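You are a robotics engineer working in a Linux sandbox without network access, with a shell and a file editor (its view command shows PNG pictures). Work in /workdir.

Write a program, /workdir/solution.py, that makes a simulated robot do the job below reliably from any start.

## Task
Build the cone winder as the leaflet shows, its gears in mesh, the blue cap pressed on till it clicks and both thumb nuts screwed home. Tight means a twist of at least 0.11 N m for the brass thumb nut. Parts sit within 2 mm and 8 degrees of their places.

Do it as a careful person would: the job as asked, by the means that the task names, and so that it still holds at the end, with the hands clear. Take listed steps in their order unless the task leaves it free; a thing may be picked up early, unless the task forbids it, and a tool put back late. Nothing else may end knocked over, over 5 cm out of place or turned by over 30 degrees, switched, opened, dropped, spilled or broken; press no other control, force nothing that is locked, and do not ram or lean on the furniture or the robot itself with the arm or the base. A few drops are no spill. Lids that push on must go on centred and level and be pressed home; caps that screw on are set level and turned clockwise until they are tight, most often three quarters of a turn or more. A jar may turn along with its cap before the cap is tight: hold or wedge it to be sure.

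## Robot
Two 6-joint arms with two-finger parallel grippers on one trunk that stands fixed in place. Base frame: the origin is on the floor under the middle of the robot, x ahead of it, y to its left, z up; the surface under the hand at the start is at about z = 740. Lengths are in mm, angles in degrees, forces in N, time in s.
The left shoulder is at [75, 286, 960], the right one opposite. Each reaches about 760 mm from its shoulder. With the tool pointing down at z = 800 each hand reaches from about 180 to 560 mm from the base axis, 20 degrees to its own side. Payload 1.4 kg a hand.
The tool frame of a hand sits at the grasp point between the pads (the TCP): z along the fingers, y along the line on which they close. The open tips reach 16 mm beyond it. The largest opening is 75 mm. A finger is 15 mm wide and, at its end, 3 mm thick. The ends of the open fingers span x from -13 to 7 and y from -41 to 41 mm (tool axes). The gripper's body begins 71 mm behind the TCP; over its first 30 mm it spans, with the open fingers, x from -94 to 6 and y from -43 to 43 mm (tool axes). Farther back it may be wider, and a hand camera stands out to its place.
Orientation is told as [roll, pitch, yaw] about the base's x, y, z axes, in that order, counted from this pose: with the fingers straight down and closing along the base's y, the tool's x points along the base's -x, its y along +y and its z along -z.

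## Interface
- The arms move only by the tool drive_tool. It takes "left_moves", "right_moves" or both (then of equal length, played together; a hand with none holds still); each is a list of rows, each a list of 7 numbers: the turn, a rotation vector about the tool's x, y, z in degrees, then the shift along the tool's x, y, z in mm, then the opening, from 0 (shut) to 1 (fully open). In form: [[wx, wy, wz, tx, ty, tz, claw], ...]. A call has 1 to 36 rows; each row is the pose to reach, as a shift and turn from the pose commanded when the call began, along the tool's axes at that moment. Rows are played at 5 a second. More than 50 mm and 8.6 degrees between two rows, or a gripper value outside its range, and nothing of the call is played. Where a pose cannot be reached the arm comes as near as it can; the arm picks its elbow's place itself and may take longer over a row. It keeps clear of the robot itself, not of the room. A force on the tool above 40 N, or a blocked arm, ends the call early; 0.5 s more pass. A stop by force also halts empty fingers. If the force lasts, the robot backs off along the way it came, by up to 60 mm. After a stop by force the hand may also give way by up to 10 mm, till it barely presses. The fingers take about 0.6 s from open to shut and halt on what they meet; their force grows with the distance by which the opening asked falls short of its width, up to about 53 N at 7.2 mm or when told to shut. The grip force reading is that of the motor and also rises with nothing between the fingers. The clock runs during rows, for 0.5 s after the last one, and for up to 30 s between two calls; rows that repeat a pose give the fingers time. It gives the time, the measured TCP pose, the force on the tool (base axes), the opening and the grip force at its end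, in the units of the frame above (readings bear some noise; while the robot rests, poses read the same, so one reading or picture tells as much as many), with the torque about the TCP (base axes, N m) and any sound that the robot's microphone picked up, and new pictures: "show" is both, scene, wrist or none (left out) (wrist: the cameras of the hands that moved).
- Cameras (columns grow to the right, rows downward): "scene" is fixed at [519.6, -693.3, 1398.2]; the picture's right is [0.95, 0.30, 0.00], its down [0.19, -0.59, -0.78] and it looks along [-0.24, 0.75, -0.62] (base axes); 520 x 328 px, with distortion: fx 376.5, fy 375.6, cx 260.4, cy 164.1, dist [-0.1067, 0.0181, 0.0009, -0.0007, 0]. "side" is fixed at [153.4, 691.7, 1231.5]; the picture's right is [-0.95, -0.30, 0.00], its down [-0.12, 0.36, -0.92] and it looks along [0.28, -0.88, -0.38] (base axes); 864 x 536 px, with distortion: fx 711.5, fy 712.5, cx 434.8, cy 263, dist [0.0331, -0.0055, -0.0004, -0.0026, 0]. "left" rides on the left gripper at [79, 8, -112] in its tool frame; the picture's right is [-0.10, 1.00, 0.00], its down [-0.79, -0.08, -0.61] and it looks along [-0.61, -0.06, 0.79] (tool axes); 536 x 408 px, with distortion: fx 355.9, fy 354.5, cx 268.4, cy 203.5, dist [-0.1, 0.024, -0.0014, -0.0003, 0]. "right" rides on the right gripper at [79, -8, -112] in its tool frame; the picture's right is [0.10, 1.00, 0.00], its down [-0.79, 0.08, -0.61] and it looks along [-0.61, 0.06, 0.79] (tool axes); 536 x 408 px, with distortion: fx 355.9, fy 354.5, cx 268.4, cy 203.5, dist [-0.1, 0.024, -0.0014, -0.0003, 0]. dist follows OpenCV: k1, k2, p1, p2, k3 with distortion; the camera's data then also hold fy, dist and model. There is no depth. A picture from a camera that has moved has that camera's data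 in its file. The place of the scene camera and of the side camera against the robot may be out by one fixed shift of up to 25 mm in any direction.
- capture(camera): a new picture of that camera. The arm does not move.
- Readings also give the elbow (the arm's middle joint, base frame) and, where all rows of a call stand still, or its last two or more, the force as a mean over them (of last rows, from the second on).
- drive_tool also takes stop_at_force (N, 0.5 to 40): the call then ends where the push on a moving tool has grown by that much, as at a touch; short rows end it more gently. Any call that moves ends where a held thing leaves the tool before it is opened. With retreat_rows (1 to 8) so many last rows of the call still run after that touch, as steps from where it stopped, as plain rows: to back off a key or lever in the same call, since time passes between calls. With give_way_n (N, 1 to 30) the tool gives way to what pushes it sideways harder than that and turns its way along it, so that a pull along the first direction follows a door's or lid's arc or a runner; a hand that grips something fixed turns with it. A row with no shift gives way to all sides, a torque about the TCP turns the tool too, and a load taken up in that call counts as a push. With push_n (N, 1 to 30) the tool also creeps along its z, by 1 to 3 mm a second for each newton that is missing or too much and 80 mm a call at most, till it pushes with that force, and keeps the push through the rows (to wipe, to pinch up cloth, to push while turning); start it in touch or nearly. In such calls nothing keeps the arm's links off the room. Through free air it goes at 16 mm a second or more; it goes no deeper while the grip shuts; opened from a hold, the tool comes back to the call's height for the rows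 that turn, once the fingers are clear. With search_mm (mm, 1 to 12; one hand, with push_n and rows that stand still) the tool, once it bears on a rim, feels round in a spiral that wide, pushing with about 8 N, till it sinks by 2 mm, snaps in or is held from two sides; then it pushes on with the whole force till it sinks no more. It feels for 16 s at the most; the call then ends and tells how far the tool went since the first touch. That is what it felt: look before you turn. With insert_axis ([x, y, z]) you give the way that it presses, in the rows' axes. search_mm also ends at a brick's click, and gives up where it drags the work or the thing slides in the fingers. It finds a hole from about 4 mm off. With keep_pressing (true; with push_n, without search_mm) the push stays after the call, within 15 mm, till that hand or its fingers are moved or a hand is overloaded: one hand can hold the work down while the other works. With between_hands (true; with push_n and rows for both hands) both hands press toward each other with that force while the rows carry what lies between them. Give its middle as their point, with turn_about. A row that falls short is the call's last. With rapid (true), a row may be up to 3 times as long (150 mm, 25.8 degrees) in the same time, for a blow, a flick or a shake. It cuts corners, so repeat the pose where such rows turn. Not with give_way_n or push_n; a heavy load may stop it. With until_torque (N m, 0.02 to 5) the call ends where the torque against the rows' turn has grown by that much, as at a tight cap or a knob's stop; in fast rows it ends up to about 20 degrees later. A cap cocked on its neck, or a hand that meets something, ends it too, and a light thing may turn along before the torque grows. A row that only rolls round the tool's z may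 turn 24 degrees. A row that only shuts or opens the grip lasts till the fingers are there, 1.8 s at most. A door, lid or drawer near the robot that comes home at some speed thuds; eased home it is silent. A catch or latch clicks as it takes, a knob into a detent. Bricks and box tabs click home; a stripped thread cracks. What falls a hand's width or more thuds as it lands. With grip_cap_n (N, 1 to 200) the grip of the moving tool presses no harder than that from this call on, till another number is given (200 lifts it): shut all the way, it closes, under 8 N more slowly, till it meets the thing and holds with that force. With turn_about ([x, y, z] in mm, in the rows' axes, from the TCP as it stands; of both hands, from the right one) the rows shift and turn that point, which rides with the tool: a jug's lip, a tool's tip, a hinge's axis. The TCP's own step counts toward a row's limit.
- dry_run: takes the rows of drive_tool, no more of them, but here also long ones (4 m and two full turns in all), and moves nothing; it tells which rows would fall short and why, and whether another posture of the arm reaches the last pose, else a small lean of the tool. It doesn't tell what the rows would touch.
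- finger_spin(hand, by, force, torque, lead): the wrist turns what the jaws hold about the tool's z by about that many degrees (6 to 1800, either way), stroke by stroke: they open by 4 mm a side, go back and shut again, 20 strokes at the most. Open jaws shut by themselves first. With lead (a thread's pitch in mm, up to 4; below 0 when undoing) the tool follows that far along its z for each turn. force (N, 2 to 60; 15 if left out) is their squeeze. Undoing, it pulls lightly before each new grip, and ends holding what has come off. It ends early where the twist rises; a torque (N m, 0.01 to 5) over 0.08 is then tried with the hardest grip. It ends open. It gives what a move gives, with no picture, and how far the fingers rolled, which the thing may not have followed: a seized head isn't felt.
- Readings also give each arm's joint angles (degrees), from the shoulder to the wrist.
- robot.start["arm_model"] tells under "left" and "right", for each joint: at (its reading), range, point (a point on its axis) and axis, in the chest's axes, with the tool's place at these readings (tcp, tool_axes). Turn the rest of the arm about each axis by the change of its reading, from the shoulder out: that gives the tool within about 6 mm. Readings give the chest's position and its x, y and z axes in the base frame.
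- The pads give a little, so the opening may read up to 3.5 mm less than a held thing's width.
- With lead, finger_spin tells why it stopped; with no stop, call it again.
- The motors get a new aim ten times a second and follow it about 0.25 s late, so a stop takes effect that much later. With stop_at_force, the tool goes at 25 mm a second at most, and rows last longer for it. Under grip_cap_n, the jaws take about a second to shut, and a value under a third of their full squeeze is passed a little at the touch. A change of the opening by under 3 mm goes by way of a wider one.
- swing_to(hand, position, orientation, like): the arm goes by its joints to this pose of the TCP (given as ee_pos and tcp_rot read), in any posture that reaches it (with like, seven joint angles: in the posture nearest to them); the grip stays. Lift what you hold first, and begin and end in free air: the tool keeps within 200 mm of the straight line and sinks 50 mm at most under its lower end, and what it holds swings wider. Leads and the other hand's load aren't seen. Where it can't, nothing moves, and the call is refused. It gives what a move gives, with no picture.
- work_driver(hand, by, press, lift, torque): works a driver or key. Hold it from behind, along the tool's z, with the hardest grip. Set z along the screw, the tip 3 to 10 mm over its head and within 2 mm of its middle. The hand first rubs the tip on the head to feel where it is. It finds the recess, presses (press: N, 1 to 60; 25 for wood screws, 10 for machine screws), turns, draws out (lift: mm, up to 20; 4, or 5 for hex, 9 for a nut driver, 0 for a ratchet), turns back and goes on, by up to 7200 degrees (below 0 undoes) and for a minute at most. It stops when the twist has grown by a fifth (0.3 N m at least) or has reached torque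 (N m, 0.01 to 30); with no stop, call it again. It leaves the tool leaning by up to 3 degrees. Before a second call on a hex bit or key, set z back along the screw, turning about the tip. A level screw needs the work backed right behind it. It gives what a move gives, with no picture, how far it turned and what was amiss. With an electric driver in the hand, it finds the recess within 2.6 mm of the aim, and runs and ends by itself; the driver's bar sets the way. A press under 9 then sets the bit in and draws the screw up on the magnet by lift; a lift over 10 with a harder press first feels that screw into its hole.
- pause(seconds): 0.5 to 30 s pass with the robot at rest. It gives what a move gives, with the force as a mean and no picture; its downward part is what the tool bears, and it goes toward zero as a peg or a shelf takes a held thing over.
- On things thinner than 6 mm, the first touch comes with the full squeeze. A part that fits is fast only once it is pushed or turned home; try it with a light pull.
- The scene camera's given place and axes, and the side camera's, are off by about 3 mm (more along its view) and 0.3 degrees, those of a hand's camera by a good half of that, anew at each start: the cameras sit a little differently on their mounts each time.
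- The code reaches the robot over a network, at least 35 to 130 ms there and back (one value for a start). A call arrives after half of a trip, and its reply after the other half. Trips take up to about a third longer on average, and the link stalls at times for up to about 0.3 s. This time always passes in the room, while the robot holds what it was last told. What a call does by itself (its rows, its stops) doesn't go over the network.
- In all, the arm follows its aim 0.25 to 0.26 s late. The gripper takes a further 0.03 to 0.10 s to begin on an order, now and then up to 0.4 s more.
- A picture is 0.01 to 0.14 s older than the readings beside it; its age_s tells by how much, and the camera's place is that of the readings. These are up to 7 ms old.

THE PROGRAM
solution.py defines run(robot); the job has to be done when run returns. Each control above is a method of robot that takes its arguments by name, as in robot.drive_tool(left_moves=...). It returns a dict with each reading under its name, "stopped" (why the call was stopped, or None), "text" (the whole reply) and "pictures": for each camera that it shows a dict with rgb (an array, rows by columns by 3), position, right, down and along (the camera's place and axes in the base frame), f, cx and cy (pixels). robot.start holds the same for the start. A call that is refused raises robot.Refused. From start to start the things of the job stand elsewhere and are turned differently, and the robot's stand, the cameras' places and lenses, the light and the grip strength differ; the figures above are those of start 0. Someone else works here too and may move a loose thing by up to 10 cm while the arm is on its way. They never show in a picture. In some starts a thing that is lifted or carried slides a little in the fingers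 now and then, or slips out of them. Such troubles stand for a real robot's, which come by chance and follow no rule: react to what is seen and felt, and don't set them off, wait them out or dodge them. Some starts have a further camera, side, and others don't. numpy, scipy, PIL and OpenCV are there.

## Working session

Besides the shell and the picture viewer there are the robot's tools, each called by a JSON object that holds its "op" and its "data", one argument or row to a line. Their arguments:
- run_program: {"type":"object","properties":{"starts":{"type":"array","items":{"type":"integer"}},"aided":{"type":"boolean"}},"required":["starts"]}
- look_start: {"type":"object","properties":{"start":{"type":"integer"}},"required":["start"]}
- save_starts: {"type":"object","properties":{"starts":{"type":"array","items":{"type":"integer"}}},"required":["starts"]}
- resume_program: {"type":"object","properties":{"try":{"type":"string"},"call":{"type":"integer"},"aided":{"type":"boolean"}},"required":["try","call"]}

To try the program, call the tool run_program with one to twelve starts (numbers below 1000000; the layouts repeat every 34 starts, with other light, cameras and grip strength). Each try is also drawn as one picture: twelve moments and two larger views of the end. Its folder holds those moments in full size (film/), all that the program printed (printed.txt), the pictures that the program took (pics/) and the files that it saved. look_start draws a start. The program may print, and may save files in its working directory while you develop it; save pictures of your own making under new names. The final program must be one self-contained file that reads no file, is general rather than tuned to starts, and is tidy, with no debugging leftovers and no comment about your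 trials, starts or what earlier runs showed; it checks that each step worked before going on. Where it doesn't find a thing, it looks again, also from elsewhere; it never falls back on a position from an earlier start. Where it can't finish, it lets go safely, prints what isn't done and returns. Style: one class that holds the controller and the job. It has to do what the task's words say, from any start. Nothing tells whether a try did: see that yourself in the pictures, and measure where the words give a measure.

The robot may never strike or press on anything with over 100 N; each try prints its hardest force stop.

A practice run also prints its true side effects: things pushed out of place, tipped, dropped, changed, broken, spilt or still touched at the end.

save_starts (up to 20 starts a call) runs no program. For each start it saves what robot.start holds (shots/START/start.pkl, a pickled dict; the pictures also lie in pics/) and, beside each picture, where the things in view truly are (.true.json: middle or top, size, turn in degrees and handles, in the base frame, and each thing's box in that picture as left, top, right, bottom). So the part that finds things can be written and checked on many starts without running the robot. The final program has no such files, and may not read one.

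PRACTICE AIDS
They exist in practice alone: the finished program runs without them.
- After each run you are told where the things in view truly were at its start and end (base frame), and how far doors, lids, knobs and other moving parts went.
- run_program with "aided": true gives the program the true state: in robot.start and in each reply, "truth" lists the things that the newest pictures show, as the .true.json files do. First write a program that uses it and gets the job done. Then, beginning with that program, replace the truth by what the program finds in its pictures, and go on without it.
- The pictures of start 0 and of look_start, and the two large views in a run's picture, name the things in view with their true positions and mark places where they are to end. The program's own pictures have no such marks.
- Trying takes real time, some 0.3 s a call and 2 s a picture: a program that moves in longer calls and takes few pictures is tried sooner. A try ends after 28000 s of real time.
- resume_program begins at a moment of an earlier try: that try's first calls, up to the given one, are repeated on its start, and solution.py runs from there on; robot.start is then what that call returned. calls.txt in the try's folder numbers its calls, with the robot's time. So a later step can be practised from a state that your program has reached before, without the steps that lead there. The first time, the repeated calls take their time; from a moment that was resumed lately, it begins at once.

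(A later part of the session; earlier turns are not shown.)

{"op": "run_program", "data": {
  "starts": [90,91,92,93,94,95,96,97,98,99,100,101],
  "aided": true
}}

```text
start 90: the program ran to its end; ended at 811 s after 460 calls; force stops 0; side effects: none; picture: runs/033_start90/film.png
truly, at the start (base frame, mm): large gear wheel middle [537.0, 163.0, 763.0], turned -90.0 degrees; brass gear wheel middle [529.0, -248.0, 749.0], turned -92.0 degrees; small gear wheel middle [446.0, -185.0, 762.0], turned -82.0 degrees; crank handle middle [426.0, 172.0, 766.0], turned -67.0 degrees; cone plate middle [278.0, -118.0, 746.0], turned -84.0 degrees; winding cone middle [282.0, -196.0, 770.0], turned -64.0 degrees; yarn guide middle [346.0, -283.0, 787.0], turned -97.0 degrees; brass thumb nut middle [254.0, 15.0, 747.0], turned -105.0 degrees; brass thumb nut middle [331.0, 18.0, 747.0], turned -76.0 degrees; blue cap middle [260.0, 159.0, 747.0], turned -106.0 degrees; black peg middle [380.0, 345.0, 761.0], turned -90.0 degrees; black peg middle [380.0, 305.0, 761.0], turned -90.0 degrees; black peg middle [420.0, 345.0, 761.0], turned -90.0 degrees; black peg middle [420.0, 305.0, 761.0], turned -90.0 degrees; black peg middle [380.0, 265.0, 761.0], turned -90.0 degrees; black peg middle [460.0, 345.0, 761.0], turned -90.0 degrees
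truly, at the end (base frame, mm): large gear wheel middle [465.0, 26.0, 779.0], turned -90.0 degrees; brass gear wheel middle [465.0, -35.0, 765.0], turned -34.0 degrees; small gear wheel middle [465.0, -72.0, 778.0], turned 10.0 degrees; crank handle middle [465.0, 51.0, 816.0], turned -90.0 degrees; cone plate middle [465.0, -72.0, 796.0], turned -170.0 degrees; winding cone middle [465.0, -72.0, 832.0], turned 171.0 degrees; yarn guide middle [423.0, -113.0, 801.0], turned -90.0 degrees; brass thumb nut middle [465.0, -72.0, 870.0], turned 177.0 degrees; brass thumb nut middle [465.0, 26.0, 810.0], turned -40.0 degrees; blue cap middle [465.0, -35.0, 782.0], turned -123.0 degrees; black peg middle [380.0, 345.0, 761.0], turned -90.0 degrees; black peg middle [380.0, 305.0, 761.0], turned -90.0 degrees; black peg middle [420.0, 345.0, 761.0], turned -90.0 degrees; black peg middle [420.0, 305.0, 761.0], turned -90.0 degrees; black peg middle [380.0, 265.0, 761.0], turned -90.0 degrees; black peg middle [460.0, 345.0, 761.0], turned -90.0 degrees
end 811.1

start 91: the program ran to its end; ended at 1210 s after 649 calls; force stops 0; side effects: none; picture: runs/033_start91/film.png
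truly, at the start (base frame, mm): large gear wheel middle [562.0, 107.0, 763.0], turned -74.0 degrees; brass gear wheel middle [574.0, -277.0, 749.0], turned -77.0 degrees; small gear wheel middle [478.0, -263.0, 762.0], turned -83.0 degrees; crank handle middle [455.0, 114.0, 766.0], turned -72.0 degrees; cone plate middle [344.0, -120.0, 746.0], turned -79.0 degrees; winding cone middle [295.0, -208.0, 770.0], turned -101.0 degrees; yarn guide middle [539.0, -363.0, 787.0], turned -114.0 degrees; brass thumb nut middle [333.0, 52.0, 747.0], turned -74.0 degrees; brass thumb nut middle [373.0, -42.0, 747.0], turned -101.0 degrees; blue cap middle [394.0, 27.0, 747.0], turned -76.0 degrees; black peg middle [430.0, 295.0, 761.0], turned -90.0 degrees; black peg middle [430.0, 255.0, 761.0], turned -90.0 degrees; black peg middle [470.0, 295.0, 761.0], turned -90.0 degrees; black peg middle [470.0, 255.0, 761.0], turned -90.0 degrees; black peg middle [430.0, 215.0, 761.0], turned -90.0 degrees; black peg middle [510.0, 295.0, 761.0], turned -90.0 degrees
truly, at the end (base frame, mm): large gear wheel middle [515.0, -24.0, 779.0], turned -89.0 degrees; brass gear wheel middle [515.0, -85.0, 765.0], turned -34.0 degrees; small gear wheel middle [515.0, -123.0, 778.0], turned -83.0 degrees; crank handle middle [514.0, 1.0, 816.0], turned -88.0 degrees; cone plate middle [514.0, -123.0, 796.0], turned -83.0 degrees; winding cone middle [515.0, -123.0, 832.0], turned 138.0 degrees; yarn guide middle [599.0, -391.0, 748.0], turned -116.0 degrees; brass thumb nut middle [515.0, -123.0, 870.0], turned -83.0 degrees; brass thumb nut middle [515.0, -24.0, 810.0], turned -102.0 degrees; blue cap middle [515.0, -85.0, 782.0], turned -21.0 degrees; black peg middle [430.0,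 295.0, 761.0], turned -90.0 degrees; black peg middle [430.0, 255.0, 761.0], turned -90.0 degrees; black peg middle [470.0, 295.0, 761.0], turned -90.0 degrees; black peg middle [470.0, 255.0, 761.0], turned -90.0 degrees; black peg middle [430.0, 215.0, 761.0], turned -90.0 degrees; black peg middle [510.0, 295.0, 761.0], turned -90.0 degrees
Stopped, as the yarn guide isn't between the fingers. Not done: yarn guide, crank's turn.
end 1209.6

start 92: the program ran to its end; ended at 1134 s after 573 calls; force stops 0; side effects: none; picture: runs/033_start92/film.png
truly, at the start (base frame, mm): large gear wheel middle [577.0, 159.0, 763.0], turned -89.0 degrees; brass gear wheel middle [606.0, -188.0, 749.0], turned -82.0 degrees; small gear wheel middle [515.0, -181.0, 762.0], turned -87.0 degrees; crank handle middle [474.0, 67.0, 766.0], turned -117.0 degrees; cone plate middle [388.0, -126.0, 746.0], turned -100.0 degrees; winding cone middle [496.0, -250.0, 770.0], turned -114.0 degrees; yarn guide middle [548.0, -315.0, 787.0], turned -110.0 degrees; brass thumb nut middle [382.0, 77.0, 747.0], turned -67.0 degrees; brass thumb nut middle [412.0, -29.0, 747.0], turned -92.0 degrees; blue cap middle [400.0, 194.0, 747.0], turned -83.0 degrees; black peg middle [480.0, 345.0, 761.0], turned -90.0 degrees; black peg middle [480.0, 305.0, 761.0], turned -90.0 degrees; black peg middle [520.0, 345.0, 761.0], turned -90.0 degrees; black peg middle [480.0, 265.0, 761.0], turned -90.0 degrees; black peg middle [520.0, 305.0, 761.0], turned -90.0 degrees; black peg middle [520.0, 265.0, 761.0], turned -90.0 degrees
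truly, at the end (base frame, mm): large gear wheel middle [565.0, 26.0, 779.0], turned -85.0 degrees; brass gear wheel middle [565.0, -35.0, 765.0], turned -76.0 degrees; small gear wheel middle [565.0, -73.0, 778.0], turned -87.0 degrees; crank handle middle [562.0, 51.0, 816.0], turned -84.0 degrees; cone plate middle [564.0, -73.0, 796.0], turned -87.0 degrees; winding cone middle [565.0, -72.0, 832.0], turned -114.0 degrees; yarn guide middle [548.0, -315.0, 787.0], turned -110.0 degrees; brass thumb nut middle [565.0, -73.0, 871.0], turned -146.0 degrees; brass thumb nut middle [565.0, 26.0, 810.0], turned -99.0 degrees; blue cap middle [565.0, -35.0, 782.0], turned -130.0 degrees; black peg middle [480.0, 345.0, 761.0], turned -90.0 degrees; black peg middle [480.0, 305.0, 761.0], turned -90.0 degrees; black peg middle [480.0, 265.0, 761.0], turned -90.0 degrees; black peg middle [520.0, 345.0, 761.0], turned -90.0 degrees; black peg middle [520.0, 305.0, 761.0], turned -90.0 degrees; black peg middle [520.0, 265.0, 761.0], turned -90.0 degrees
Stopped, as no hand can take the thumb nut to its place. Not done: nut over the cone, yarn guide, crank's turn.
end 1133.9

start 93: the program ran to its end; ended at 1221 s after 628 calls; force stops 0; side effects: none; picture: runs/033_start93/film.png
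truly, at the start (base frame, mm): large gear wheel middle [587.0, 165.0, 763.0], turned -91.0 degrees; brass gear wheel middle [591.0, -239.0, 749.0], turned -73.0 degrees; small gear wheel middle [501.0, -168.0, 762.0], turned -95.0 degrees; crank handle middle [474.0, 120.0, 766.0], turned -104.0 degrees; cone plate middle [402.0, -66.0, 746.0], turned -68.0 degrees; winding cone middle [366.0, -189.0, 770.0], turned -118.0 degrees; yarn guide middle [414.0, -260.0, 787.0], turned -88.0 degrees; brass thumb nut middle [416.0, 84.0, 747.0], turned -100.0 degrees; brass thumb nut middle [427.0, 25.0, 747.0], turned -116.0 degrees; blue cap middle [369.0, 115.0, 747.0], turned -84.0 degrees; black peg middle [480.0, 345.0, 761.0], turned -90.0 degrees; black peg middle [480.0, 305.0, 761.0], turned -90.0 degrees; black peg middle [520.0, 345.0, 761.0], turned -90.0 degrees; black peg middle [480.0, 265.0, 761.0], turned -90.0 degrees; black peg middle [520.0, 305.0, 761.0], turned -90.0 degrees; black peg middle [520.0, 265.0, 761.0], turned -90.0 degrees
truly, at the end (base frame, mm): large gear wheel middle [565.0, 26.0, 779.0], turned -85.0 degrees; brass gear wheel middle [565.0, -35.0, 765.0], turned -56.0 degrees; small gear wheel middle [565.0, -73.0, 778.0], turned -85.0 degrees; crank handle middle [563.0, 51.0, 816.0], turned -87.0 degrees; cone plate middle [565.0, -72.0, 796.0], turned 4.0 degrees; winding cone middle [565.0, -72.0, 832.0], turned -83.0 degrees; yarn guide middle [414.0, -260.0, 787.0], turned -88.0 degrees; brass thumb nut middle [565.0, -73.0, 870.0], turned 138.0 degrees; brass thumb nut middle [565.0, 26.0, 810.0], turned -121.0 degrees; blue cap middle [565.0, -35.0, 782.0], turned -87.0 degrees; black peg middle [480.0, 345.0, 761.0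], turned -90.0 degrees; black peg middle [480.0, 305.0, 761.0], turned -90.0 degrees; black peg middle [480.0, 265.0, 761.0], turned -90.0 degrees; black peg middle [520.0, 345.0, 761.0], turned -90.0 degrees; black peg middle [520.0, 305.0, 761.0], turned -90.0 degrees; black peg middle [520.0, 265.0, 761.0], turned -90.0 degrees
Stopped, as no hand can take the thumb nut to its place. Not done: nut over the cone, yarn guide, crank's turn.
end 1220.7

start 94: the program ran to its end; ended at 4328 s after 2072 calls; force stops 0; side effects: none; picture: runs/033_start94/film.png
truly, at the start (base frame, mm): large gear wheel middle [455.0, 125.0, 763.0], turned -94.0 degrees; brass gear wheel middle [513.0, -293.0, 749.0], turned -70.0 degrees; small gear wheel middle [410.0, -250.0, 762.0], turned -97.0 degrees; crank handle middle [354.0, 98.0, 766.0], turned -103.0 degrees; cone plate middle [329.0, -143.0, 746.0], turned -89.0 degrees; winding cone middle [303.0, -223.0, 770.0], turned -80.0 degrees; yarn guide middle [416.0, -359.0, 787.0], turned -120.0 degrees; brass thumb nut middle [290.0, -12.0, 747.0], turned -95.0 degrees; brass thumb nut middle [364.0, -56.0, 747.0], turned -70.0 degrees; blue cap middle [260.0, 33.0, 747.0], turned -96.0 degrees; black peg middle [380.0, 295.0, 761.0], turned -90.0 degrees; black peg middle [380.0, 255.0, 761.0], turned -90.0 degrees; black peg middle [380.0, 215.0, 761.0], turned -90.0 degrees; black peg middle [420.0, 295.0, 761.0], turned -90.0 degrees; black peg middle [420.0, 255.0, 761.0], turned -90.0 degrees; black peg middle [420.0, 215.0, 761.0], turned -90.0 degrees
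truly, at the end (base frame, mm): large gear wheel middle [465.0, -24.0, 779.0], turned -92.0 degrees; brass gear wheel middle [465.0, -85.0, 765.0], turned -4.0 degrees; small gear wheel middle [465.0, -123.0, 778.0], turned -102.0 degrees; crank handle middle [466.0, 1.0, 816.0], turned -93.0 degrees; cone plate middle [465.0, -123.0, 796.0], turned -10.0 degrees; winding cone middle [465.0, -123.0, 832.0], turned -127.0 degrees; yarn guide middle [416.0, -359.0, 787.0], turned -120.0 degrees; brass thumb nut middle [456.0, -47.0, 780.0], turned -151.0 degrees; brass thumb nut middle [465.0, -24.0, 810.0], turned -68.0 degrees; black peg middle [380.0, 295.0, 761.0], turned -90.0 degrees; black peg middle [420.0, 295.0, 761.0], turned -90.0 degrees; black peg middle [460.0, 295.0, 761.0], turned -90.0 degrees; black peg middle [460.0, 255.0, 761.0], turned -90.0 degrees; black peg middle [420.0, 215.0, 761.0], turned -90.0 degrees; black peg middle [500.0, 295.0, 761.0], turned -90.0 degrees; black peg middle [460.0, 215.0, 761.0], turned -90.0 degrees
Stopped, as the thumb nut wasn't found. Not done: nut over the cone, yarn guide, crank's turn.
end 4328.3

start 95: the program ran to its end; ended at 796 s after 447 calls; force stops 0; side effects: none; picture: runs/033_start95/film.png
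truly, at the start (base frame, mm): large gear wheel middle [476.0, 184.0, 763.0], turned -85.0 degrees; brass gear wheel middle [501.0, -210.0, 749.0], turned -114.0 degrees; small gear wheel middle [409.0, -212.0, 762.0], turned -103.0 degrees; crank handle middle [350.0, 161.0, 766.0], turned -109.0 degrees; cone plate middle [271.0, -66.0, 746.0], turned -98.0 degrees; winding cone middle [315.0, -190.0, 770.0], turned -83.0 degrees; yarn guide middle [440.0, -292.0, 787.0], turned -67.0 degrees; brass thumb nut middle [357.0, 87.0, 747.0], turned -86.0 degrees; brass thumb nut middle [284.0, 6.0, 747.0], turned -81.0 degrees; blue cap middle [273.0, 77.0, 747.0], turned -111.0 degrees; black peg middle [380.0, 265.0, 761.0], turned -90.0 degrees; black peg middle [420.0, 265.0, 761.0], turned -90.0 degrees; black peg middle [380.0, 305.0, 761.0], turned -90.0 degrees; black peg middle [460.0, 265.0, 761.0], turned -90.0 degrees; black peg middle [420.0, 305.0, 761.0], turned -90.0 degrees; black peg middle [380.0, 345.0, 761.0], turned -90.0 degrees
truly, at the end (base frame, mm): large gear wheel middle [465.0, 26.0, 779.0], turned -90.0 degrees; brass gear wheel middle [465.0, -35.0, 765.0], turned -47.0 degrees; small gear wheel middle [465.0, -73.0, 778.0], turned -100.0 degrees; crank handle middle [464.0, 51.0, 816.0], turned -89.0 degrees; cone plate middle [464.0, -73.0, 796.0], turned -100.0 degrees; winding cone middle [465.0, -72.0, 832.0], turned -82.0 degrees; yarn guide middle [423.0, -113.0, 801.0], turned -91.0 degrees; brass thumb nut middle [465.0, 26.0, 810.0], turned -86.0 degrees; brass thumb nut middle [465.0, -72.0, 870.0], turned -31.0 degrees; blue cap middle [465.0, -35.0, 782.0], turned -111.0 degrees; black peg middle [380.0, 345.0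, 761.0], turned -90.0 degrees; black peg middle [380.0, 305.0, 761.0], turned -90.0 degrees; black peg middle [420.0, 345.0, 761.0], turned -90.0 degrees; black peg middle [380.0, 265.0, 761.0], turned -90.0 degrees; black peg middle [420.0, 305.0, 761.0], turned -90.0 degrees; black peg middle [460.0, 345.0, 761.0], turned -90.0 degrees
end 796.2

start 96: the program ran to its end; ended at 851 s after 454 calls; force stops 0; side effects: none; picture: runs/033_start96/film.png
truly, at the start (base frame, mm): large gear wheel middle [469.0, 163.0, 763.0], turned -63.0 degrees; brass gear wheel middle [565.0, -232.0, 749.0], turned -77.0 degrees; small gear wheel middle [451.0, -228.0, 762.0], turned -103.0 degrees; crank handle middle [352.0, 175.0, 766.0], turned -106.0 degrees; cone plate middle [319.0, -126.0, 746.0], turned -77.0 degrees; winding cone middle [333.0, -264.0, 770.0], turned -100.0 degrees; yarn guide middle [459.0, -302.0, 787.0], turned -114.0 degrees; brass thumb nut middle [260.0, 14.0, 747.0], turned -94.0 degrees; brass thumb nut middle [316.0, -40.0, 747.0], turned -125.0 degrees; blue cap middle [268.0, 94.0, 747.0], turned -115.0 degrees; black peg middle [380.0, 265.0, 761.0], turned -90.0 degrees; black peg middle [420.0, 265.0, 761.0], turned -90.0 degrees; black peg middle [380.0, 305.0, 761.0], turned -90.0 degrees; black peg middle [460.0, 265.0, 761.0], turned -90.0 degrees; black peg middle [420.0, 305.0, 761.0], turned -90.0 degrees; black peg middle [380.0, 345.0, 761.0], turned -90.0 degrees
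truly, at the end (base frame, mm): large gear wheel middle [465.0, 26.0, 779.0], turned -91.0 degrees; brass gear wheel middle [465.0, -35.0, 765.0], turned -66.0 degrees; small gear wheel middle [465.0, -73.0, 778.0], turned -100.0 degrees; crank handle middle [464.0, 51.0, 816.0], turned -89.0 degrees; cone plate middle [465.0, -72.0, 796.0], turned -100.0 degrees; winding cone middle [465.0, -72.0, 832.0], turned -101.0 degrees; yarn guide middle [423.0, -113.0, 801.0], turned 88.0 degrees; brass thumb nut middle [465.0, -72.0, 870.0], turned -160.0 degrees; brass thumb nut middle [465.0, 26.0, 810.0], turned -102.0 degrees; blue cap middle [465.0, -35.0, 782.0], turned -121.0 degrees; black peg middle [380.0, 345.0, 761.0], turned -90.0 degrees; black peg middle [380.0, 305.0, 761.0], turned -90.0 degrees; black peg middle [420.0, 345.0, 761.0], turned -90.0 degrees; black peg middle [380.0, 265.0, 761.0], turned -90.0 degrees; black peg middle [420.0, 305.0, 761.0], turned -90.0 degrees; black peg middle [460.0, 345.0, 761.0], turned -90.0 degrees
end 850.7

start 97: the program ran to its end; ended at 380 s after 233 calls; force stops 0; side effects: winder cap is still touched; picture: runs/033_start97/film.png
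truly, at the start (base frame, mm): large gear wheel middle [557.0, 126.0, 763.0], turned -80.0 degrees; brass gear wheel middle [535.0, -302.0, 749.0], turned -78.0 degrees; small gear wheel middle [514.0, -235.0, 762.0], turned -81.0 degrees; crank handle middle [404.0, 94.0, 766.0], turned -77.0 degrees; cone plate middle [342.0, -81.0, 746.0], turned -81.0 degrees; winding cone middle [376.0, -225.0, 770.0], turned -84.0 degrees; yarn guide middle [432.0, -305.0, 787.0], turned -54.0 degrees; brass thumb nut middle [373.0, -6.0, 747.0], turned -98.0 degrees; brass thumb nut middle [472.0, 61.0, 747.0], turned -105.0 degrees; blue cap middle [320.0, 68.0, 747.0], turned -61.0 degrees; black peg middle [430.0, 295.0, 761.0], turned -90.0 degrees; black peg middle [430.0, 255.0, 761.0], turned -90.0 degrees; black peg middle [470.0, 295.0, 761.0], turned -90.0 degrees; black peg middle [470.0, 255.0, 761.0], turned -90.0 degrees; black peg middle [430.0, 215.0, 761.0], turned -90.0 degrees; black peg middle [510.0, 295.0, 761.0], turned -90.0 degrees
truly, at the end (base frame, mm): large gear wheel middle [515.0, -24.0, 779.0], turned -90.0 degrees; brass gear wheel middle [515.0, -85.0, 765.0], turned -34.0 degrees; small gear wheel middle [515.0, -123.0, 778.0], turned -81.0 degrees; crank handle middle [516.0, 2.0, 815.0], turned -90.0 degrees; cone plate middle [342.0, -81.0, 746.0], turned -81.0 degrees; winding cone middle [376.0, -225.0, 770.0], turned -84.0 degrees; yarn guide middle [432.0, -305.0, 787.0], turned -54.0 degrees; brass thumb nut middle [373.0, -6.0, 747.0], turned -98.0 degrees; brass thumb nut middle [517.0, 106.0, 747.0], turned -105.0 degrees; blue cap middle [294.0, -189.0, 766.0], turned -34.0 degrees; black peg middle [430.0, 295.0, 761.0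], turned -90.0 degrees; black peg middle [430.0, 255.0, 761.0], turned -90.0 degrees; black peg middle [470.0, 295.0, 761.0], turned -90.0 degrees; black peg middle [470.0, 255.0, 761.0], turned -90.0 degrees; black peg middle [430.0, 215.0, 761.0], turned -90.0 degrees; black peg middle [510.0, 295.0, 761.0], turned -90.0 degrees
Stopped, as the right hand didn't get where it was sent. Not done: blue cap, cone plate, cone, nut over the crank, nut over the cone, yarn guide, crank's turn.
The hands aren't back at rest, as the right hand didn't get where it was sent.
end 379.9

start 98: the program ran to its end; ended at 1097 s after 616 calls; force stops 0; side effects: none; picture: runs/033_start98/film.png
truly, at the start (base frame, mm): large gear wheel middle [575.0, 100.0, 763.0], turned -82.0 degrees; brass gear wheel middle [569.0, -273.0, 749.0], turned -77.0 degrees; small gear wheel middle [490.0, -274.0, 762.0], turned -97.0 degrees; crank handle middle [435.0, 136.0, 766.0], turned -103.0 degrees; cone plate middle [384.0, -123.0, 746.0], turned -58.0 degrees; winding cone middle [355.0, -225.0, 770.0], turned -76.0 degrees; yarn guide middle [360.0, -311.0, 787.0], turned -102.0 degrees; brass thumb nut middle [407.0, 26.0, 747.0], turned -109.0 degrees; brass thumb nut middle [366.0, -36.0, 747.0], turned -59.0 degrees; blue cap middle [286.0, -3.0, 747.0], turned -126.0 degrees; black peg middle [430.0, 215.0, 761.0], turned -90.0 degrees; black peg middle [430.0, 255.0, 761.0], turned -90.0 degrees; black peg middle [470.0, 215.0, 761.0], turned -90.0 degrees; black peg middle [470.0, 255.0, 761.0], turned -90.0 degrees; black peg middle [430.0, 295.0, 761.0], turned -90.0 degrees; black peg middle [510.0, 215.0, 761.0], turned -90.0 degrees
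truly, at the end (base frame, mm): large gear wheel middle [515.0, -24.0, 779.0], turned -97.0 degrees; brass gear wheel middle [515.0, -85.0, 765.0], turned -16.0 degrees; small gear wheel middle [515.0, -123.0, 778.0], turned -105.0 degrees; crank handle middle [517.0, 1.0, 816.0], turned -95.0 degrees; cone plate middle [515.0, -122.0, 796.0], turned -14.0 degrees; winding cone middle [516.0, -123.0, 832.0], turned -86.0 degrees; yarn guide middle [473.0, -163.0, 801.0], turned 90.0 degrees; brass thumb nut middle [515.0, -24.0, 810.0], turned -119.0 degrees; brass thumb nut middle [515.0, -123.0, 870.0], turned -59.0 degrees; blue cap middle [515.0, -85.0, 782.0], turned -126.0 degrees; black peg middle [430.0, 295.0, 761.0], turned -90.0 degrees; black peg middle [430.0, 255.0, 761.0], turned -90.0 degrees; black peg middle [470.0, 295.0, 761.0], turned -90.0 degrees; black peg middle [470.0, 255.0, 761.0], turned -90.0 degrees; black peg middle [430.0, 215.0, 761.0], turned -90.0 degrees; black peg middle [510.0, 295.0, 761.0], turned -90.0 degrees
Stopped, as the crank isn't turned as the leaflet shows it. Not done: crank's turn.
end 1096.8

start 99: the program ran to its end; ended at 871 s after 474 calls; force stops 0; side effects: none; picture: runs/033_start99/film.png
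truly, at the start (base frame, mm): large gear wheel middle [464.0, 158.0, 763.0], turned -107.0 degrees; brass gear wheel middle [520.0, -241.0, 749.0], turned -87.0 degrees; small gear wheel middle [493.0, -177.0, 762.0], turned -106.0 degrees; crank handle middle [347.0, 90.0, 766.0], turned -105.0 degrees; cone plate middle [317.0, -119.0, 746.0], turned -95.0 degrees; winding cone middle [365.0, -269.0, 770.0], turned -63.0 degrees; yarn guide middle [306.0, -263.0, 787.0], turned -109.0 degrees; brass thumb nut middle [243.0, 13.0, 747.0], turned -93.0 degrees; brass thumb nut middle [326.0, -28.0, 747.0], turned -58.0 degrees; blue cap middle [285.0, 162.0, 747.0], turned -106.0 degrees; black peg middle [380.0, 265.0, 761.0], turned -90.0 degrees; black peg middle [420.0, 265.0, 761.0], turned -90.0 degrees; black peg middle [380.0, 305.0, 761.0], turned -90.0 degrees; black peg middle [460.0, 265.0, 761.0], turned -90.0 degrees; black peg middle [420.0, 305.0, 761.0], turned -90.0 degrees; black peg middle [380.0, 345.0, 761.0], turned -90.0 degrees
truly, at the end (base frame, mm): large gear wheel middle [465.0, 26.0, 779.0], turned -90.0 degrees; brass gear wheel middle [465.0, -34.0, 765.0], turned -32.0 degrees; small gear wheel middle [465.0, -73.0, 778.0], turned -27.0 degrees; crank handle middle [464.0, 51.0, 816.0], turned -88.0 degrees; cone plate middle [465.0, -73.0, 796.0], turned 63.0 degrees; winding cone middle [465.0, -72.0, 832.0], turned -63.0 degrees; yarn guide middle [423.0, -113.0, 801.0], turned 90.0 degrees; brass thumb nut middle [465.0, -72.0, 870.0], turned -170.0 degrees; brass thumb nut middle [465.0, 26.0, 810.0], turned -59.0 degrees; blue cap middle [465.0, -35.0, 782.0], turned 61.0 degrees; black peg middle [380.0, 345.0,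 761.0], turned -90.0 degrees; black peg middle [380.0, 305.0, 761.0], turned -90.0 degrees; black peg middle [420.0, 345.0, 761.0], turned -90.0 degrees; black peg middle [420.0, 305.0, 761.0], turned -90.0 degrees; black peg middle [380.0, 265.0, 761.0], turned -90.0 degrees; black peg middle [460.0, 345.0, 761.0], turned -90.0 degrees
end 870.7

start 100: the program ran to its end; ended at 816 s after 457 calls; force stops 0; side effects: none; picture: runs/033_start100/film.png
truly, at the start (base frame, mm): large gear wheel middle [498.0, 146.0, 763.0], turned -111.0 degrees; brass gear wheel middle [513.0, -234.0, 749.0], turned -72.0 degrees; small gear wheel middle [388.0, -184.0, 762.0], turned -78.0 degrees; crank handle middle [402.0, 150.0, 766.0], turned -85.0 degrees; cone plate middle [293.0, -7.0, 746.0], turned -120.0 degrees; winding cone middle [416.0, -273.0, 770.0], turned -101.0 degrees; yarn guide middle [290.0, -259.0, 787.0], turned -83.0 degrees; brass thumb nut middle [256.0, -78.0, 747.0], turned -52.0 degrees; brass thumb nut middle [361.0, 74.0, 747.0], turned -85.0 degrees; blue cap middle [345.0, 225.0, 747.0], turned -116.0 degrees; black peg middle [380.0, 265.0, 761.0], turned -90.0 degrees; black peg middle [420.0, 265.0, 761.0], turned -90.0 degrees; black peg middle [380.0, 305.0, 761.0], turned -90.0 degrees; black peg middle [460.0, 265.0, 761.0], turned -90.0 degrees; black peg middle [420.0, 305.0, 761.0], turned -90.0 degrees; black peg middle [380.0, 345.0, 761.0], turned -90.0 degrees
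truly, at the end (base frame, mm): large gear wheel middle [465.0, 26.0, 779.0], turned -91.0 degrees; brass gear wheel middle [465.0, -34.0, 765.0], turned -5.0 degrees; small gear wheel middle [465.0, -72.0, 778.0], turned -69.0 degrees; crank handle middle [464.0, 51.0, 816.0], turned -90.0 degrees; cone plate middle [466.0, -72.0, 796.0], turned -158.0 degrees; winding cone middle [464.0, -73.0, 832.0], turned -120.0 degrees; yarn guide middle [423.0, -113.0, 801.0], turned -90.0 degrees; brass thumb nut middle [465.0, -72.0, 870.0], turned -123.0 degrees; brass thumb nut middle [465.0, 26.0, 810.0], turned -85.0 degrees; blue cap middle [465.0, -35.0, 782.0], turned -20.0 degrees; black peg middle [380.0, 345.0, 761.0], turned -90.0 degrees; black peg middle [380.0, 305.0, 761.0], turned -90.0 degrees; black peg middle [420.0, 345.0, 761.0], turned -90.0 degrees; black peg middle [420.0, 305.0, 761.0], turned -90.0 degrees; black peg middle [380.0, 265.0, 761.0], turned -90.0 degrees; black peg middle [460.0, 345.0, 761.0], turned -90.0 degrees
end 816.0

start 101: the program ran to its end; ended at 926 s after 520 calls; force stops 0; side effects: none; picture: runs/033_start101/film.png
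truly, at the start (base frame, mm): large gear wheel middle [526.0, 158.0, 763.0], turned -92.0 degrees; brass gear wheel middle [523.0, -201.0, 749.0], turned -102.0 degrees; small gear wheel middle [402.0, -184.0, 762.0], turned -70.0 degrees; crank handle middle [384.0, 150.0, 766.0], turned -81.0 degrees; cone plate middle [298.0, -104.0, 746.0], turned -87.0 degrees; winding cone middle [339.0, -236.0, 770.0], turned -76.0 degrees; yarn guide middle [351.0, -293.0, 787.0], turned -87.0 degrees; brass thumb nut middle [332.0, 34.0, 747.0], turned -79.0 degrees; brass thumb nut middle [362.0, -27.0, 747.0], turned -126.0 degrees; blue cap middle [298.0, 136.0, 747.0], turned -52.0 degrees; black peg middle [380.0, 265.0, 761.0], turned -90.0 degrees; black peg middle [420.0, 265.0, 761.0], turned -90.0 degrees; black peg middle [380.0, 305.0, 761.0], turned -90.0 degrees; black peg middle [460.0, 265.0, 761.0], turned -90.0 degrees; black peg middle [420.0, 305.0, 761.0], turned -90.0 degrees; black peg middle [500.0, 265.0, 761.0], turned -90.0 degrees
truly, at the end (base frame, mm): large gear wheel middle [465.0, 26.0, 779.0], turned -93.0 degrees; brass gear wheel middle [465.0, -35.0, 765.0], turned -23.0 degrees; small gear wheel middle [465.0, -72.0, 778.0], turned -69.0 degrees; crank handle middle [466.0, 51.0, 816.0], turned -93.0 degrees; cone plate middle [465.0, -72.0, 796.0], turned -69.0 degrees; winding cone middle [465.0, -72.0, 832.0], turned -136.0 degrees; yarn guide middle [423.0, -113.0, 801.0], turned -89.0 degrees; brass thumb nut middle [465.0, 26.0, 810.0], turned -70.0 degrees; brass thumb nut middle [465.0, -72.0, 870.0], turned -178.0 degrees; blue cap middle [465.0, -35.0, 782.0], turned 14.0 degrees; black peg middle [380.0, 345.0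, 761.0], turned -90.0 degrees; black peg middle [380.0, 305.0, 761.0], turned -90.0 degrees; black peg middle [420.0, 345.0, 761.0], turned -90.0 degrees; black peg middle [420.0, 305.0, 761.0], turned -90.0 degrees; black peg middle [380.0, 265.0, 761.0], turned -90.0 degrees; black peg middle [460.0, 345.0, 761.0], turned -90.0 degrees
end 925.6
```

```bash
cd /workdir/dev; python brief.py 033 | cut -c1-420
```

```text
033_start100 812/1720 small:r15 xx (.65 1.8) brass:r5 xo (.69 1.1) large:l15 l15 x (.71 1.) crank:l10 xo (.49 1.) cap:l0 x (.64 1.8) plate:r25 xo (.70 0.1) cone:r15 x (.62 0.4) n.crank:l15 x (.60 0.7) n.cone:r15 x (.68 0.9) guide:r25 x (.45 -0.) crank's turn:
033_start101 922/1816 small:r15 x (.62 1.5) brass:r10 x (.68 1.) large:l15 xx (.70 0.8) crank:l10 x (.51 1.3) cap:l0 x (.68 1.8) plate:l30 x (.64 -0.1) cone:r10 x (.62 1.) n.crank:l15 x (.64 0.3) n.cone:r15  (.15 -0.1)r15 x (.66 0.) guide:r0 x (.57 2.6) crank's turn:
    [323 566/1180] TROUBLE the thumb nut isn't where it was
    [515 916/1808] TROUBLE the crank isn't turned as the leaflet shows it
033_start90 807/1628 small:r15 r15 x (.69 0.2) brass:r10 x (.73 1.) large:l20 x (.68 0.8) crank:l15 x (.40 1.4) cap:r10 x (.74 0.4) plate:r25 x (.69 -0.) cone:r0 x (.68 0.6) n.crank:l20 x (.54 0.1) n.cone:r15 x (.63 -0.3) guide:r0 xx (.57 3.1) crank's turn:
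    [25 58/160] TROUBLE the small gear slid in the fingers
    [25 58/162] set down [ 436.6 -174.1  740.2] 14.77 0.54 -0.02 0.70
033_start91 1204/2225 small:r20 x (.67 0.1) brass:r10 x (.66 0.7) large:l25 x (.73 0.2) crank:l20 x (.47 2.8) cap:r10 x (.67 0.5) plate:r25 x (.64 -0.4) cone:r20 xx (.69 0.2) n.crank:r25 x (.50 0.4) n.cone:r15 xxo (.67 -0.5) guide:r0 r30  (.11 8.4)r0 r0 r0 r0  (.11 10.4)r30 r45 r25  (.12 10.)r0  (.10 8.6)r30 r45 r25 r45 r25 r45 r25 r45 
    [438 800/1563] TROUBLE the yarn guide isn't between the fingers
    [443 811/1581] TROUBLE the yarn guide isn't where it was
    [479 883/1695] TROUBLE the yarn guide isn't between the fingers
    [490 898/1720] TROUBLE the yarn guide isn't between the fingers
    [495 904/1731] TROUBLE the yarn guide isn't where it was
    [533 978/1852] TROUBLE the yarn guide isn't between the fingers
    [543 993/1875] TROUBLE the yarn guide isn't between the fingers
    [554 1009/1900] TROUBLE the yarn guide slipped out of the fingers
033_start92 1124/2283 small:r30 x (.61 -0.1) brass:r40 x (.68 0.6) large:l30 xx (.72 0.9) crank:l30 x (.62 1.5) cap:r35 x (.69 -0.5) plate:r30 x (.69 -0.7) cone:r30 x (.67 0.5) n.crank:l35 x (.64 0.2) n.cone:r30 xo (.55 -1.7) (.10 3.)r45 r45 r45 r45 r45 r45 r45 r45 r45 r45 r45 r45 r45 r45 r45 r45 r45 r45 r45 r45 r45 r45 r45 r45 
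    [477 802/1656] TROUBLE a thumb nut is gone from its shaft
    [526 921/1893] TROUBLE no hand can take the thumb nut to its place
    [528 931/1910] TROUBLE no hand can take the thumb nut to its place
    [530 940/1925] TROUBLE no hand can take the thumb nut to its place
    [532 949/1943] TROUBLE no hand can take the thumb nut to its place
    [534 958/1960] TROUBLE no hand can take the thumb nut to its place
    [536 967/1976] TROUBLE no hand can take the thumb nut to its place
    [538 976/1994] TROUBLE no hand can take the thumb nut to its place
033_start93 1211/2364 small:r30 x (.64 -0.2) brass:r40 xx (.61 0.4) large:l30 x (.70 0.3) crank:l30 x (.59 0.8) cap:r35 xx (.75 -0.7) plate:r30 x (.58 -0.5) cone:r25 x (.66 0.7) n.crank:l35 x (.62 -0.1) n.cone:r30 x (.62 -1.6) (.29 -0.1)r40  (.33 -0.2)l-35 l-35 l-35 l-35 l-35 l-35 l-35 l-35 l-35 l-35 l-35 l-35 l-35 l-35 l-35 l-35 l-35 l-35 l-35 l-35 l-35 l-35 l-35 
    [501 834/1659]   ROBOT ['stopped in row 1 (right hand): the held thing left the tool; the commanded pose is now the measured one']
    [501 834/1659] TROUBLE a thumb nut is gone from its shaft
    [553 966/1904] TROUBLE the thumb nut isn't where it was
    [583 1015/1990] TROUBLE no hand can take the thumb nut to its place
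    [585 1025/2008] TROUBLE no hand can take the thumb nut to its place
    [587 1035/2027] TROUBLE no hand can take the thumb nut to its place
    [589 1044/2044] TROUBLE no hand can take the thumb nut to its place
    [591 1054/2062] TROUBLE no hand can take the thumb nut to its place
033_start94 4320/6914 small:r15 x (.63 0.4) brass:r5 x (.60 0.9) large:l20 x (.73 0.7) crank:l15 x (.55 0.8) cap:r5 xx (.58 0.1) plate:r25 xo (.56 -0.) cone:r0 xxxx (.62 2.2) n.crank:r15 x (.61 1.4) n.cone:r10 x (.59 -0.1) (.17 0.2) (.19 11.2) (.22 13.2) (.18 14.) (.17 11.2) (.19 11.4) (.20 13.) (.17 13.3) (.18 13.7) (.18 11.2) (.19 13.4) (.18 13.8) (.19 11.3) (.20 11.4) (.20 -0.3) (.19 13.5) (.20 11.6) (.18 11.4) (.
    [338 581/1275]   ROBOT ['heard: thud']
    [341 588/1285] TROUBLE a thumb nut is gone from its shaft
    [429 796/1677] TROUBLE the thumb nut wasn't found
    [501 958/1980] TROUBLE the thumb nut wasn't found
    [573 1117/2284] TROUBLE the thumb nut wasn't found
    [645 1276/2568] TROUBLE the thumb nut wasn't found
    [717 1433/2833] TROUBLE the thumb nut wasn't found
    [789 1588/3115] TROUBLE the thumb nut wasn't found
033_start95 792/1585 small:r20 x (.61 0.4) brass:r10 xx (.69 1.3) large:l15 x (.72 0.3) crank:l10 x (.54 1.2) cap:r10 x (.69 1.1) plate:r25 x (.59 -0.2) cone:r15 x (.59 0.7) n.crank:l15 x (.63 0.6) n.cone:r15 xx (.70 0.1) guide:r0 xx (.54 3.1) crank's turn:
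033_start96 846/1747 small:r15 x (.65 0.3) brass:r5 xxx (.67 0.5) large:l15 l15 x (.72 0.1) crank:l10 x (.51 2.4) cap:r10 x (.60 1.3) plate:r25 r25 x (.59 -0.4) cone:r15 x (.60 0.6) n.crank:l15 x (.63 0.8) n.cone:r15 x (.66 0.1) guide:r0 xx (.62 2.7) crank's turn:
033_start97 380/904 small:r20 x (.65 0.4) brass:r10 x (.66 0.7) large:l30  (.13 59.1)l25 x (.72 0.3) crank:l20 x (.52 1.7) cap:r10 xxxxxxxxxxxx
    [63 115/284] TROUBLE the large gear isn't where it was
    [219 313/728] TROUBLE the blue cap didn't find its place
    [219 313/730] set down [ 391.7 -134.8  740.1] 20.34 0.35 54.40 4.54
    [220 319/743] TROUBLE the right hand didn't get where it was sent
    [220 319/747] set down [ 331.7 -164.8  740.1] 20.34 0.35 47.71 2.10
    [221 324/756] TROUBLE the right hand didn't get where it was sent
    [221 324/760] set down [ 331.7 -164.8  740.1] 20.34 0.49 41.81 3.50
    [222 328/770] TROUBLE the right hand didn't get where it was sent
033_start98 1093/2092 small:r20 x (.59 0.5) brass:r10 x (.59 0.8) large:l35 xx (.33 2.6) (.11 7.4)r-20 r20 x (.69 0.9) crank:l30 x (.65 1.6) cap:r10 x (.65 0.5) plate:r25 x (.64 -0.2) cone:r20 xx (.58 1.3) n.crank:r25 x (.53 0.1) n.cone:r20 xx (.64 -0.3) guide:r0 x (.51 5.3) (.31 0.3) (.38 0.2) crank's turn:
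    [83 148/360]   ROBOT ["left hand out of reach, approached as far as the arm can: row 1 (row 1: the arm can't take that pose from t
    [86 151/367] TROUBLE the large gear doesn't sit on its seat
    [89 156/373]   ROBOT ["left hand out of reach, approached as far as the arm can: row 1 (row 1: the arm can't take that pose from t
    [89 156/373] TROUBLE the left hand didn't get where it was sent
    [112 215/493] TROUBLE the large gear has to be stood up first
    [112 215/496] set down [339.5  32.5 745.6] -16.08 8.09 146.05 5.71
    [509 941/1841] TROUBLE the yarn guide doesn't sit on its seat
    [563 1020/1967] TROUBLE the crank isn't turned as the leaflet shows it
033_start99 866/1730 small:r15 r15 x (.66 1.5) brass:r5 xx (.62 0.8) large:l20 l20 xx (.74 0.2) crank:l15 x (.54 0.9) cap:r0 xo (.66 -0.5) plate:r25 x (.56 0.1) cone:r15 x (.58 1.4) n.crank:l20  (.20 13.3)r25 x (.61 0.1) n.cone:r15 x (.57 1.4) guide:r0 x (.53 2.6) crank's turn:
    [17 53/154] TROUBLE the small gear isn't between the fingers
    [220 353/799] TROUBLE the thumb nut slipped out of the fingers
```

```bash
cd /workdir/dev; grep -n "STEP nut over the cone" -A48 ../runs/033_start92/log.txt | cut -c1-185; echo; grep -n "STEP nut over the cone" -A200 ../runs/033_start93/log.txt | grep -E "  nut |turning|ROBOT|TROUBLE" | cut -c1-170 | head -20
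```

```text
219:[374 598/1294] STEP nut over the cone
220-[374 598/1299] plan thumb nut right 30.00 0.00 6.00 1.26
221-[377 606/1313]   look 80 r [367.2  75.2 799.6] h0.5 t28.8 base True 0.55 45 [ 1.6  2.9  1.9  0.3 -0.2  0.1] sd [0.7 0.4 0.3]
222-[377 606/1313] located thumb nut 0.54 [-4.   0.1  1.1  0.  -0.1 -0. ] T382,77,747 y-67 t0 f740;565,26,810 y-99 t0 f803
223-[382 612/1321]   look 81 r [371.8  77.3 762.9] h0.3 t29.4 base True 0.55 34 [-0.7 -0.1  0.6  0.3 -0.3 -0.1] sd [0.8 0.4 0.3]
224-[382 612/1321] at grip 0.67 [ 1.1  0.4  0.9  0.2 -0.6 -0.3]
225-[386 615/1329]   look 82 r [374.4  78.5 781.6] h0.2 t29.9 base True 0.53 44 [-0.1  0.3  0.8  0.1  0.1  0.1] sd [0.8 0.4 0.4]
226-[386 615/1329] held 24.10 0.60 40.60 [-0.3  0.2 -0.1  0.1  0.1  0.1] T383,78,767 y-67 t0 f759;565,26,810 y-99 t0 f803
227-[388 618/1336]   look 83 r [484.5 -82.4 900.2] h5.7 t28.2 base True 0.82 103 [ 0.6 -1.8  0.3 -0.2 -0.   0.2] sd [0.2 0.1 0.2]
228-[388 618/1336] held 24.10 0.57 38.68 [-0.   0.   0.1  0.1 -0.1 -0. ] T491,-83,888 y-62 t2 f880;565,26,810 y-99 t0 f803
229-[390 619/1341]   look 84 r [558.1 -70.9 911.2] h6.4 t29.8 base False 0.51 14 [-0.5 -0.3 -0.3 -0.   0.1  0. ] sd [0.4 0.3 0.5]
230-[390 619/1341] held 24.10 0.67 46.35 [-0.3 -0.   0.   0.   0.4  0. ] T564,-70,900 y-61 t1 f892;565,26,810 y-99 t0 f803
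231-[395 625/1352]   hole 0 0 [-0.7  1.5] [0.7 0.8] 1.62
232-[396 628/1357]   rubbed [4.4 0.6] 6.51
233-[397 629/1359]   lowered to 130.90 [ 4.   0.8 -1.5  0.3 -0.9 -0.4] [-1.9, -1.7, 0.9] 24.00
234-[400 631/1364]   look 85 r [563.9 -71.6 920.4] h5.9 t31.3 base False 0.26 3 [-0.6 -0.1 -0.3 -0.   0.1  0. ] sd [0.4 0.7 0.5]
235-[400 631/1364] seated thumb nut 0.55 48.72 [ 0.1 -1.  -1.7  0.   0.1  5.8] T565,-73,878 y-62 t0 f870;565,26,810 y-99 t0 f803
236-[400 631/1365] turning right 45.00 90.00 -42.00 90.00
237-[406 640/1377]   look 86 r [560.7 -78.8 891.9] h90.1 t45.5 base True 0.70 35 [ 2.4 -1.5 -1.3 -0.3 -0.3 -0.1] sd [0.2 0.6 0.4]
238-[406 640/1377]   nut 0.69 [ 0.6 -0.1  6.2] 6.64 T565,-73,878 y-62 t0 f870;565,26,810 y-99 t0 f803
239-[411 652/1398]   look 87 r [559.5 -77.3 891. ] h90.5 t44.6 base False 0.45 24 [ 3.7  0.2 -0.7 -0.  -0.3 -0. ] sd [0.3 1.2 0.8]
240-[411 652/1398]   nut 0.26 [ 0.2 -0.   6. ] 6.18 T565,-73,877 y160 t0 f870;565,26,810 y-99 t0 f803
241-[416 663/1418]   look 88 r [555.7 -79.6 885.5] h90.3 t44.8 base True 0.72 42 [ 0.4  0.2  0.   0.  -0.   0. ] sd [0.2 0.5 0.4]
242-[416 663/1418]   nut 0.66 [0.5 0.  5.9] 5.82 T565,-73,877 y26 t0 f870;565,26,810 y-99 t0 f803
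243-[421 674/1437]   look 89 r [559.3 -77.4 891.2] h90.4 t44.9 base False 0.06 3 [-0.   0.1  0.1  0.   0.  -0. ] sd [0.5 1.  0.7]
244-[421 674/1437]   nut 0.29 [0.1 0.1 5.8] 5.36 T565,-73,877 y-109 t0 f869;565,26,810 y-99 t0 f803
245-[426 686/1458]   look 90 r [555.8 -77.9 888.8] h90.4 t45.0 base True 0.51 28 [ 2.1 -0.1 -0.5 -0.  -0.2 -0.1] sd [0.3 1.  0.7]
246-[426 686/1458]   nut 0.35 [0.3 0.1 5.1] 4.91 T565,-73,876 y117 t0 f869;565,26,810 y-99 t0 f803
247-[431 698/1478]   look 91 r [559.1 -78.  889.9] h90.5 t44.9 base False 0.40 20 [ 3.2 -0.2 -0.8 -0.2 -0.4 -0.2] sd [0.4 1.8 1.2]
248-[431 698/1478]   nut 0.22 [ 0.1 -0.   5. ] 4.45 T565,-73,876 y-18 t0 f868;565,26,810 y-99 t0 f803
249-[436 709/1498]   look 92 r [556.7 -78.5 888. ] h90.1 t45.0 base True 0.53 28 [ 0.6 -0.2  0.1 -0.  -0.1  0. ] sd [0.4 1.7 1.2]
250-[436 709/1498]   nut 0.27 [ 0.2 -0.1  3.8] 3.99 T565,-73,875 y-155 t0 f868;565,26,810 y-99 t0 f803
251-[441 720/1517]   look 93 r [558.2 -78.  887.6] h90.4 t44.8 base False 0.48 26 [ 2.  -0.3  0.  -0.2 -0.3  0. ] sd [0.6 2.7 1.7]
252-[441 720/1517]   nut 0.28 [ 0.2 -0.1  3.2] 3.53 T565,-73,875 y71 t0 f867;565,26,810 y-99 t0 f803
253-[446 732/1537]   look 94 r [555.5 -78.2 883.6] h90.2 t44.4 base True 0.61 36 [-1.5  0.3 -0.4  0.1  0.1  0. ] sd [0.3 1.  0.7]
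254-[446 732/1537]   nut 0.69 [ 0.2 -0.   3.1] 3.11 T565,-73,874 y-64 t0 f867;565,26,810 y-99 t0 f803
255-[451 743/1556]   look 95 r [556.  -78.5 885.6] h90.2 t45.0 base True 0.54 30 [ 1.7 -0.4 -0.2 -0.2 -0.1  0.1] sd [0.5 1.8 1.3]
256-[451 743/1556]   nut 0.30 [-0.   0.   2.4] 2.65 T565,-73,874 y162 t0 f866;565,26,810 y-99 t0 f803
257-[456 754/1576]   look 96 r [556.3 -74.  882.6] h90.5 t44.9 base True 0.63 36 [ 1.8 -4.3  2.9 -0.  -0.4 -0. ] sd [0.3 1.4 0.8]
258-[456 754/1576]   nut 0.34 [ 0.4 -0.   2.5] 2.19 T565,-73,873 y26 t0 f866;565,26,810 y-99 t0 f803
259-[461 766/1595]   look 97 r [556.3 -76.5 884.7] h90.6 t44.8 base True 0.63 36 [ 1.3 -1.1  0.3  0.3 -0.2 -0.2] sd [0.3 1.4 0.9]
260-[461 766/1595]   nut 0.39 [ 0.1 -0.   1.2] 1.74 T565,-73,873 y-109 t0 f865;565,26,810 y-99 t0 f803
261-[466 777/1615]   look 98 r [556.2 -86.  881. ] h90.0 t45.7 base True 0.70 43 [-0.8  5.   1.  -1.1  0.   0.3] sd [0.4 1.2 1.1]
262-[466 777/1615]   nut 0.24 [0.5 0.  1.4] 1.28 T565,-73,872 y116 t0 f865;565,26,810 y-99 t0 f803
263-[471 788/1633]   look 99 r [556.2 -81.7 884.1] h90.0 t46.3 base True 0.53 28 [ 3.   1.4  0.8 -1.4 -0.5  0.5] sd [0.7 2.  1.8]
264-[471 788/1633]   nut 0.26 [ 0.2 -0.   0.6] 0.82 T565,-73,872 y-18 t0 f864;565,26,810 y-99 t0 f803
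265-[476 799/1653]   look 100 r [554.  -89.2 875.1] h88.6 t49.4 base True 0.56 33 [ 3.2  1.8  4.6 -4.3 -0.5  1.6] sd [0.4 2.1 1.1]
266-[476 799/1653]   nut 0.31 [ 0.1 -0.   0.4] 0.36 T565,-73,871 y-152 t0 f864;565,26,810 y-99 t0 f803
267-[477 802/1656] TROUBLE a thumb nut is gone from its shaft

241-[404 629/1318] turning right 45.00 90.00 -36.00 90.00
243-[410 638/1329]   nut 0.55 [ 0.1 -0.   6.5] 6.79 T565,-73,878 y-95 t0 f870;565,26,810 y-121 t0 f803
245-[415 648/1345]   nut 0.58 [ 0.2 -0.1  6.9] 6.68 T565,-73,878 y138 t0 f870;565,26,810 y-121 t0 f803
247-[420 659/1362]   nut 0.32 [0.2 0.  5.9] 6.24 T565,-73,877 y13 t0 f870;565,26,810 y-121 t0 f803
249-[425 670/1380]   nut 0.52 [0.3 0.  6.4] 6.19 T565,-73,877 y-105 t0 f869;565,26,810 y-121 t0 f803
251-[430 681/1399]   nut 0.59 [0.7 0.1 6. ] 5.92 T565,-73,876 y123 t0 f869;565,26,810 y-121 t0 f803
253-[435 692/1417]   nut 0.58 [ 0.3 -0.   5.2] 5.29 T565,-73,876 y-7 t0 f868;565,26,810 y-121 t0 f803
255-[440 702/1436]   nut 0.61 [ 0.4 -0.1  5.3] 5.10 T565,-73,875 y-136 t0 f868;565,26,810 y-121 t0 f803
257-[445 713/1454]   nut 0.59 [0.4 0.1 5.5] 5.15 T565,-73,875 y98 t0 f867;565,26,810 y-121 t0 f803
259-[450 724/1472]   nut 0.68 [0.8 0.  4.6] 4.67 T565,-73,875 y-14 t0 f867;565,26,810 y-121 t0 f803
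261-[455 735/1492]   nut 0.56 [0.5 0.  3.7] 3.92 T565,-73,874 y-145 t0 f867;565,26,810 y-121 t0 f803
263-[460 746/1511]   nut 0.54 [ 0.6 -0.1  4.5] 4.12 T565,-73,874 y78 t0 f866;565,26,810 y-121 t0 f803
265-[465 757/1528]   nut 0.62 [ 0.8 -0.1  4.4] 4.10 T565,-73,873 y-57 t0 f866;565,26,810 y-121 t0 f803
267-[470 767/1546]   nut 0.64 [0.7 0.  2.9] 3.21 T565,-73,873 y170 t0 f865;565,26,810 y-121 t0 f803
269-[475 779/1565]   nut 0.62 [0.7 0.  1.8] 2.19 T565,-73,872 y35 t0 f865;565,26,810 y-121 t0 f803
271-[480 790/1584]   nut 0.47 [0.2 0.2 1.4] 1.55 T565,-73,872 y-97 t0 f864;565,26,810 y-121 t0 f803
273-[485 800/1601]   nut 0.54 [0.2 0.2 1.2] 1.17 T565,-73,871 y133 t0 f864;565,26,810 y-121 t0 f803
275-[490 811/1619]   nut 0.62 [0.6 0.1 0.8] 0.75 T565,-73,871 y6 t0 f863;565,26,810 y-121 t0 f803
277-[495 822/1637]   nut 0.61 [0.6 0.1 0.4] 0.36 T565,-73,870 y-116 t0 f863;565,26,810 y-121 t0 f803
278-[497 828/1648]   ROBOT ['stopped in row 16 (right hand): the torque grew by the amount asked; the commanded pose is now the measured on']
```

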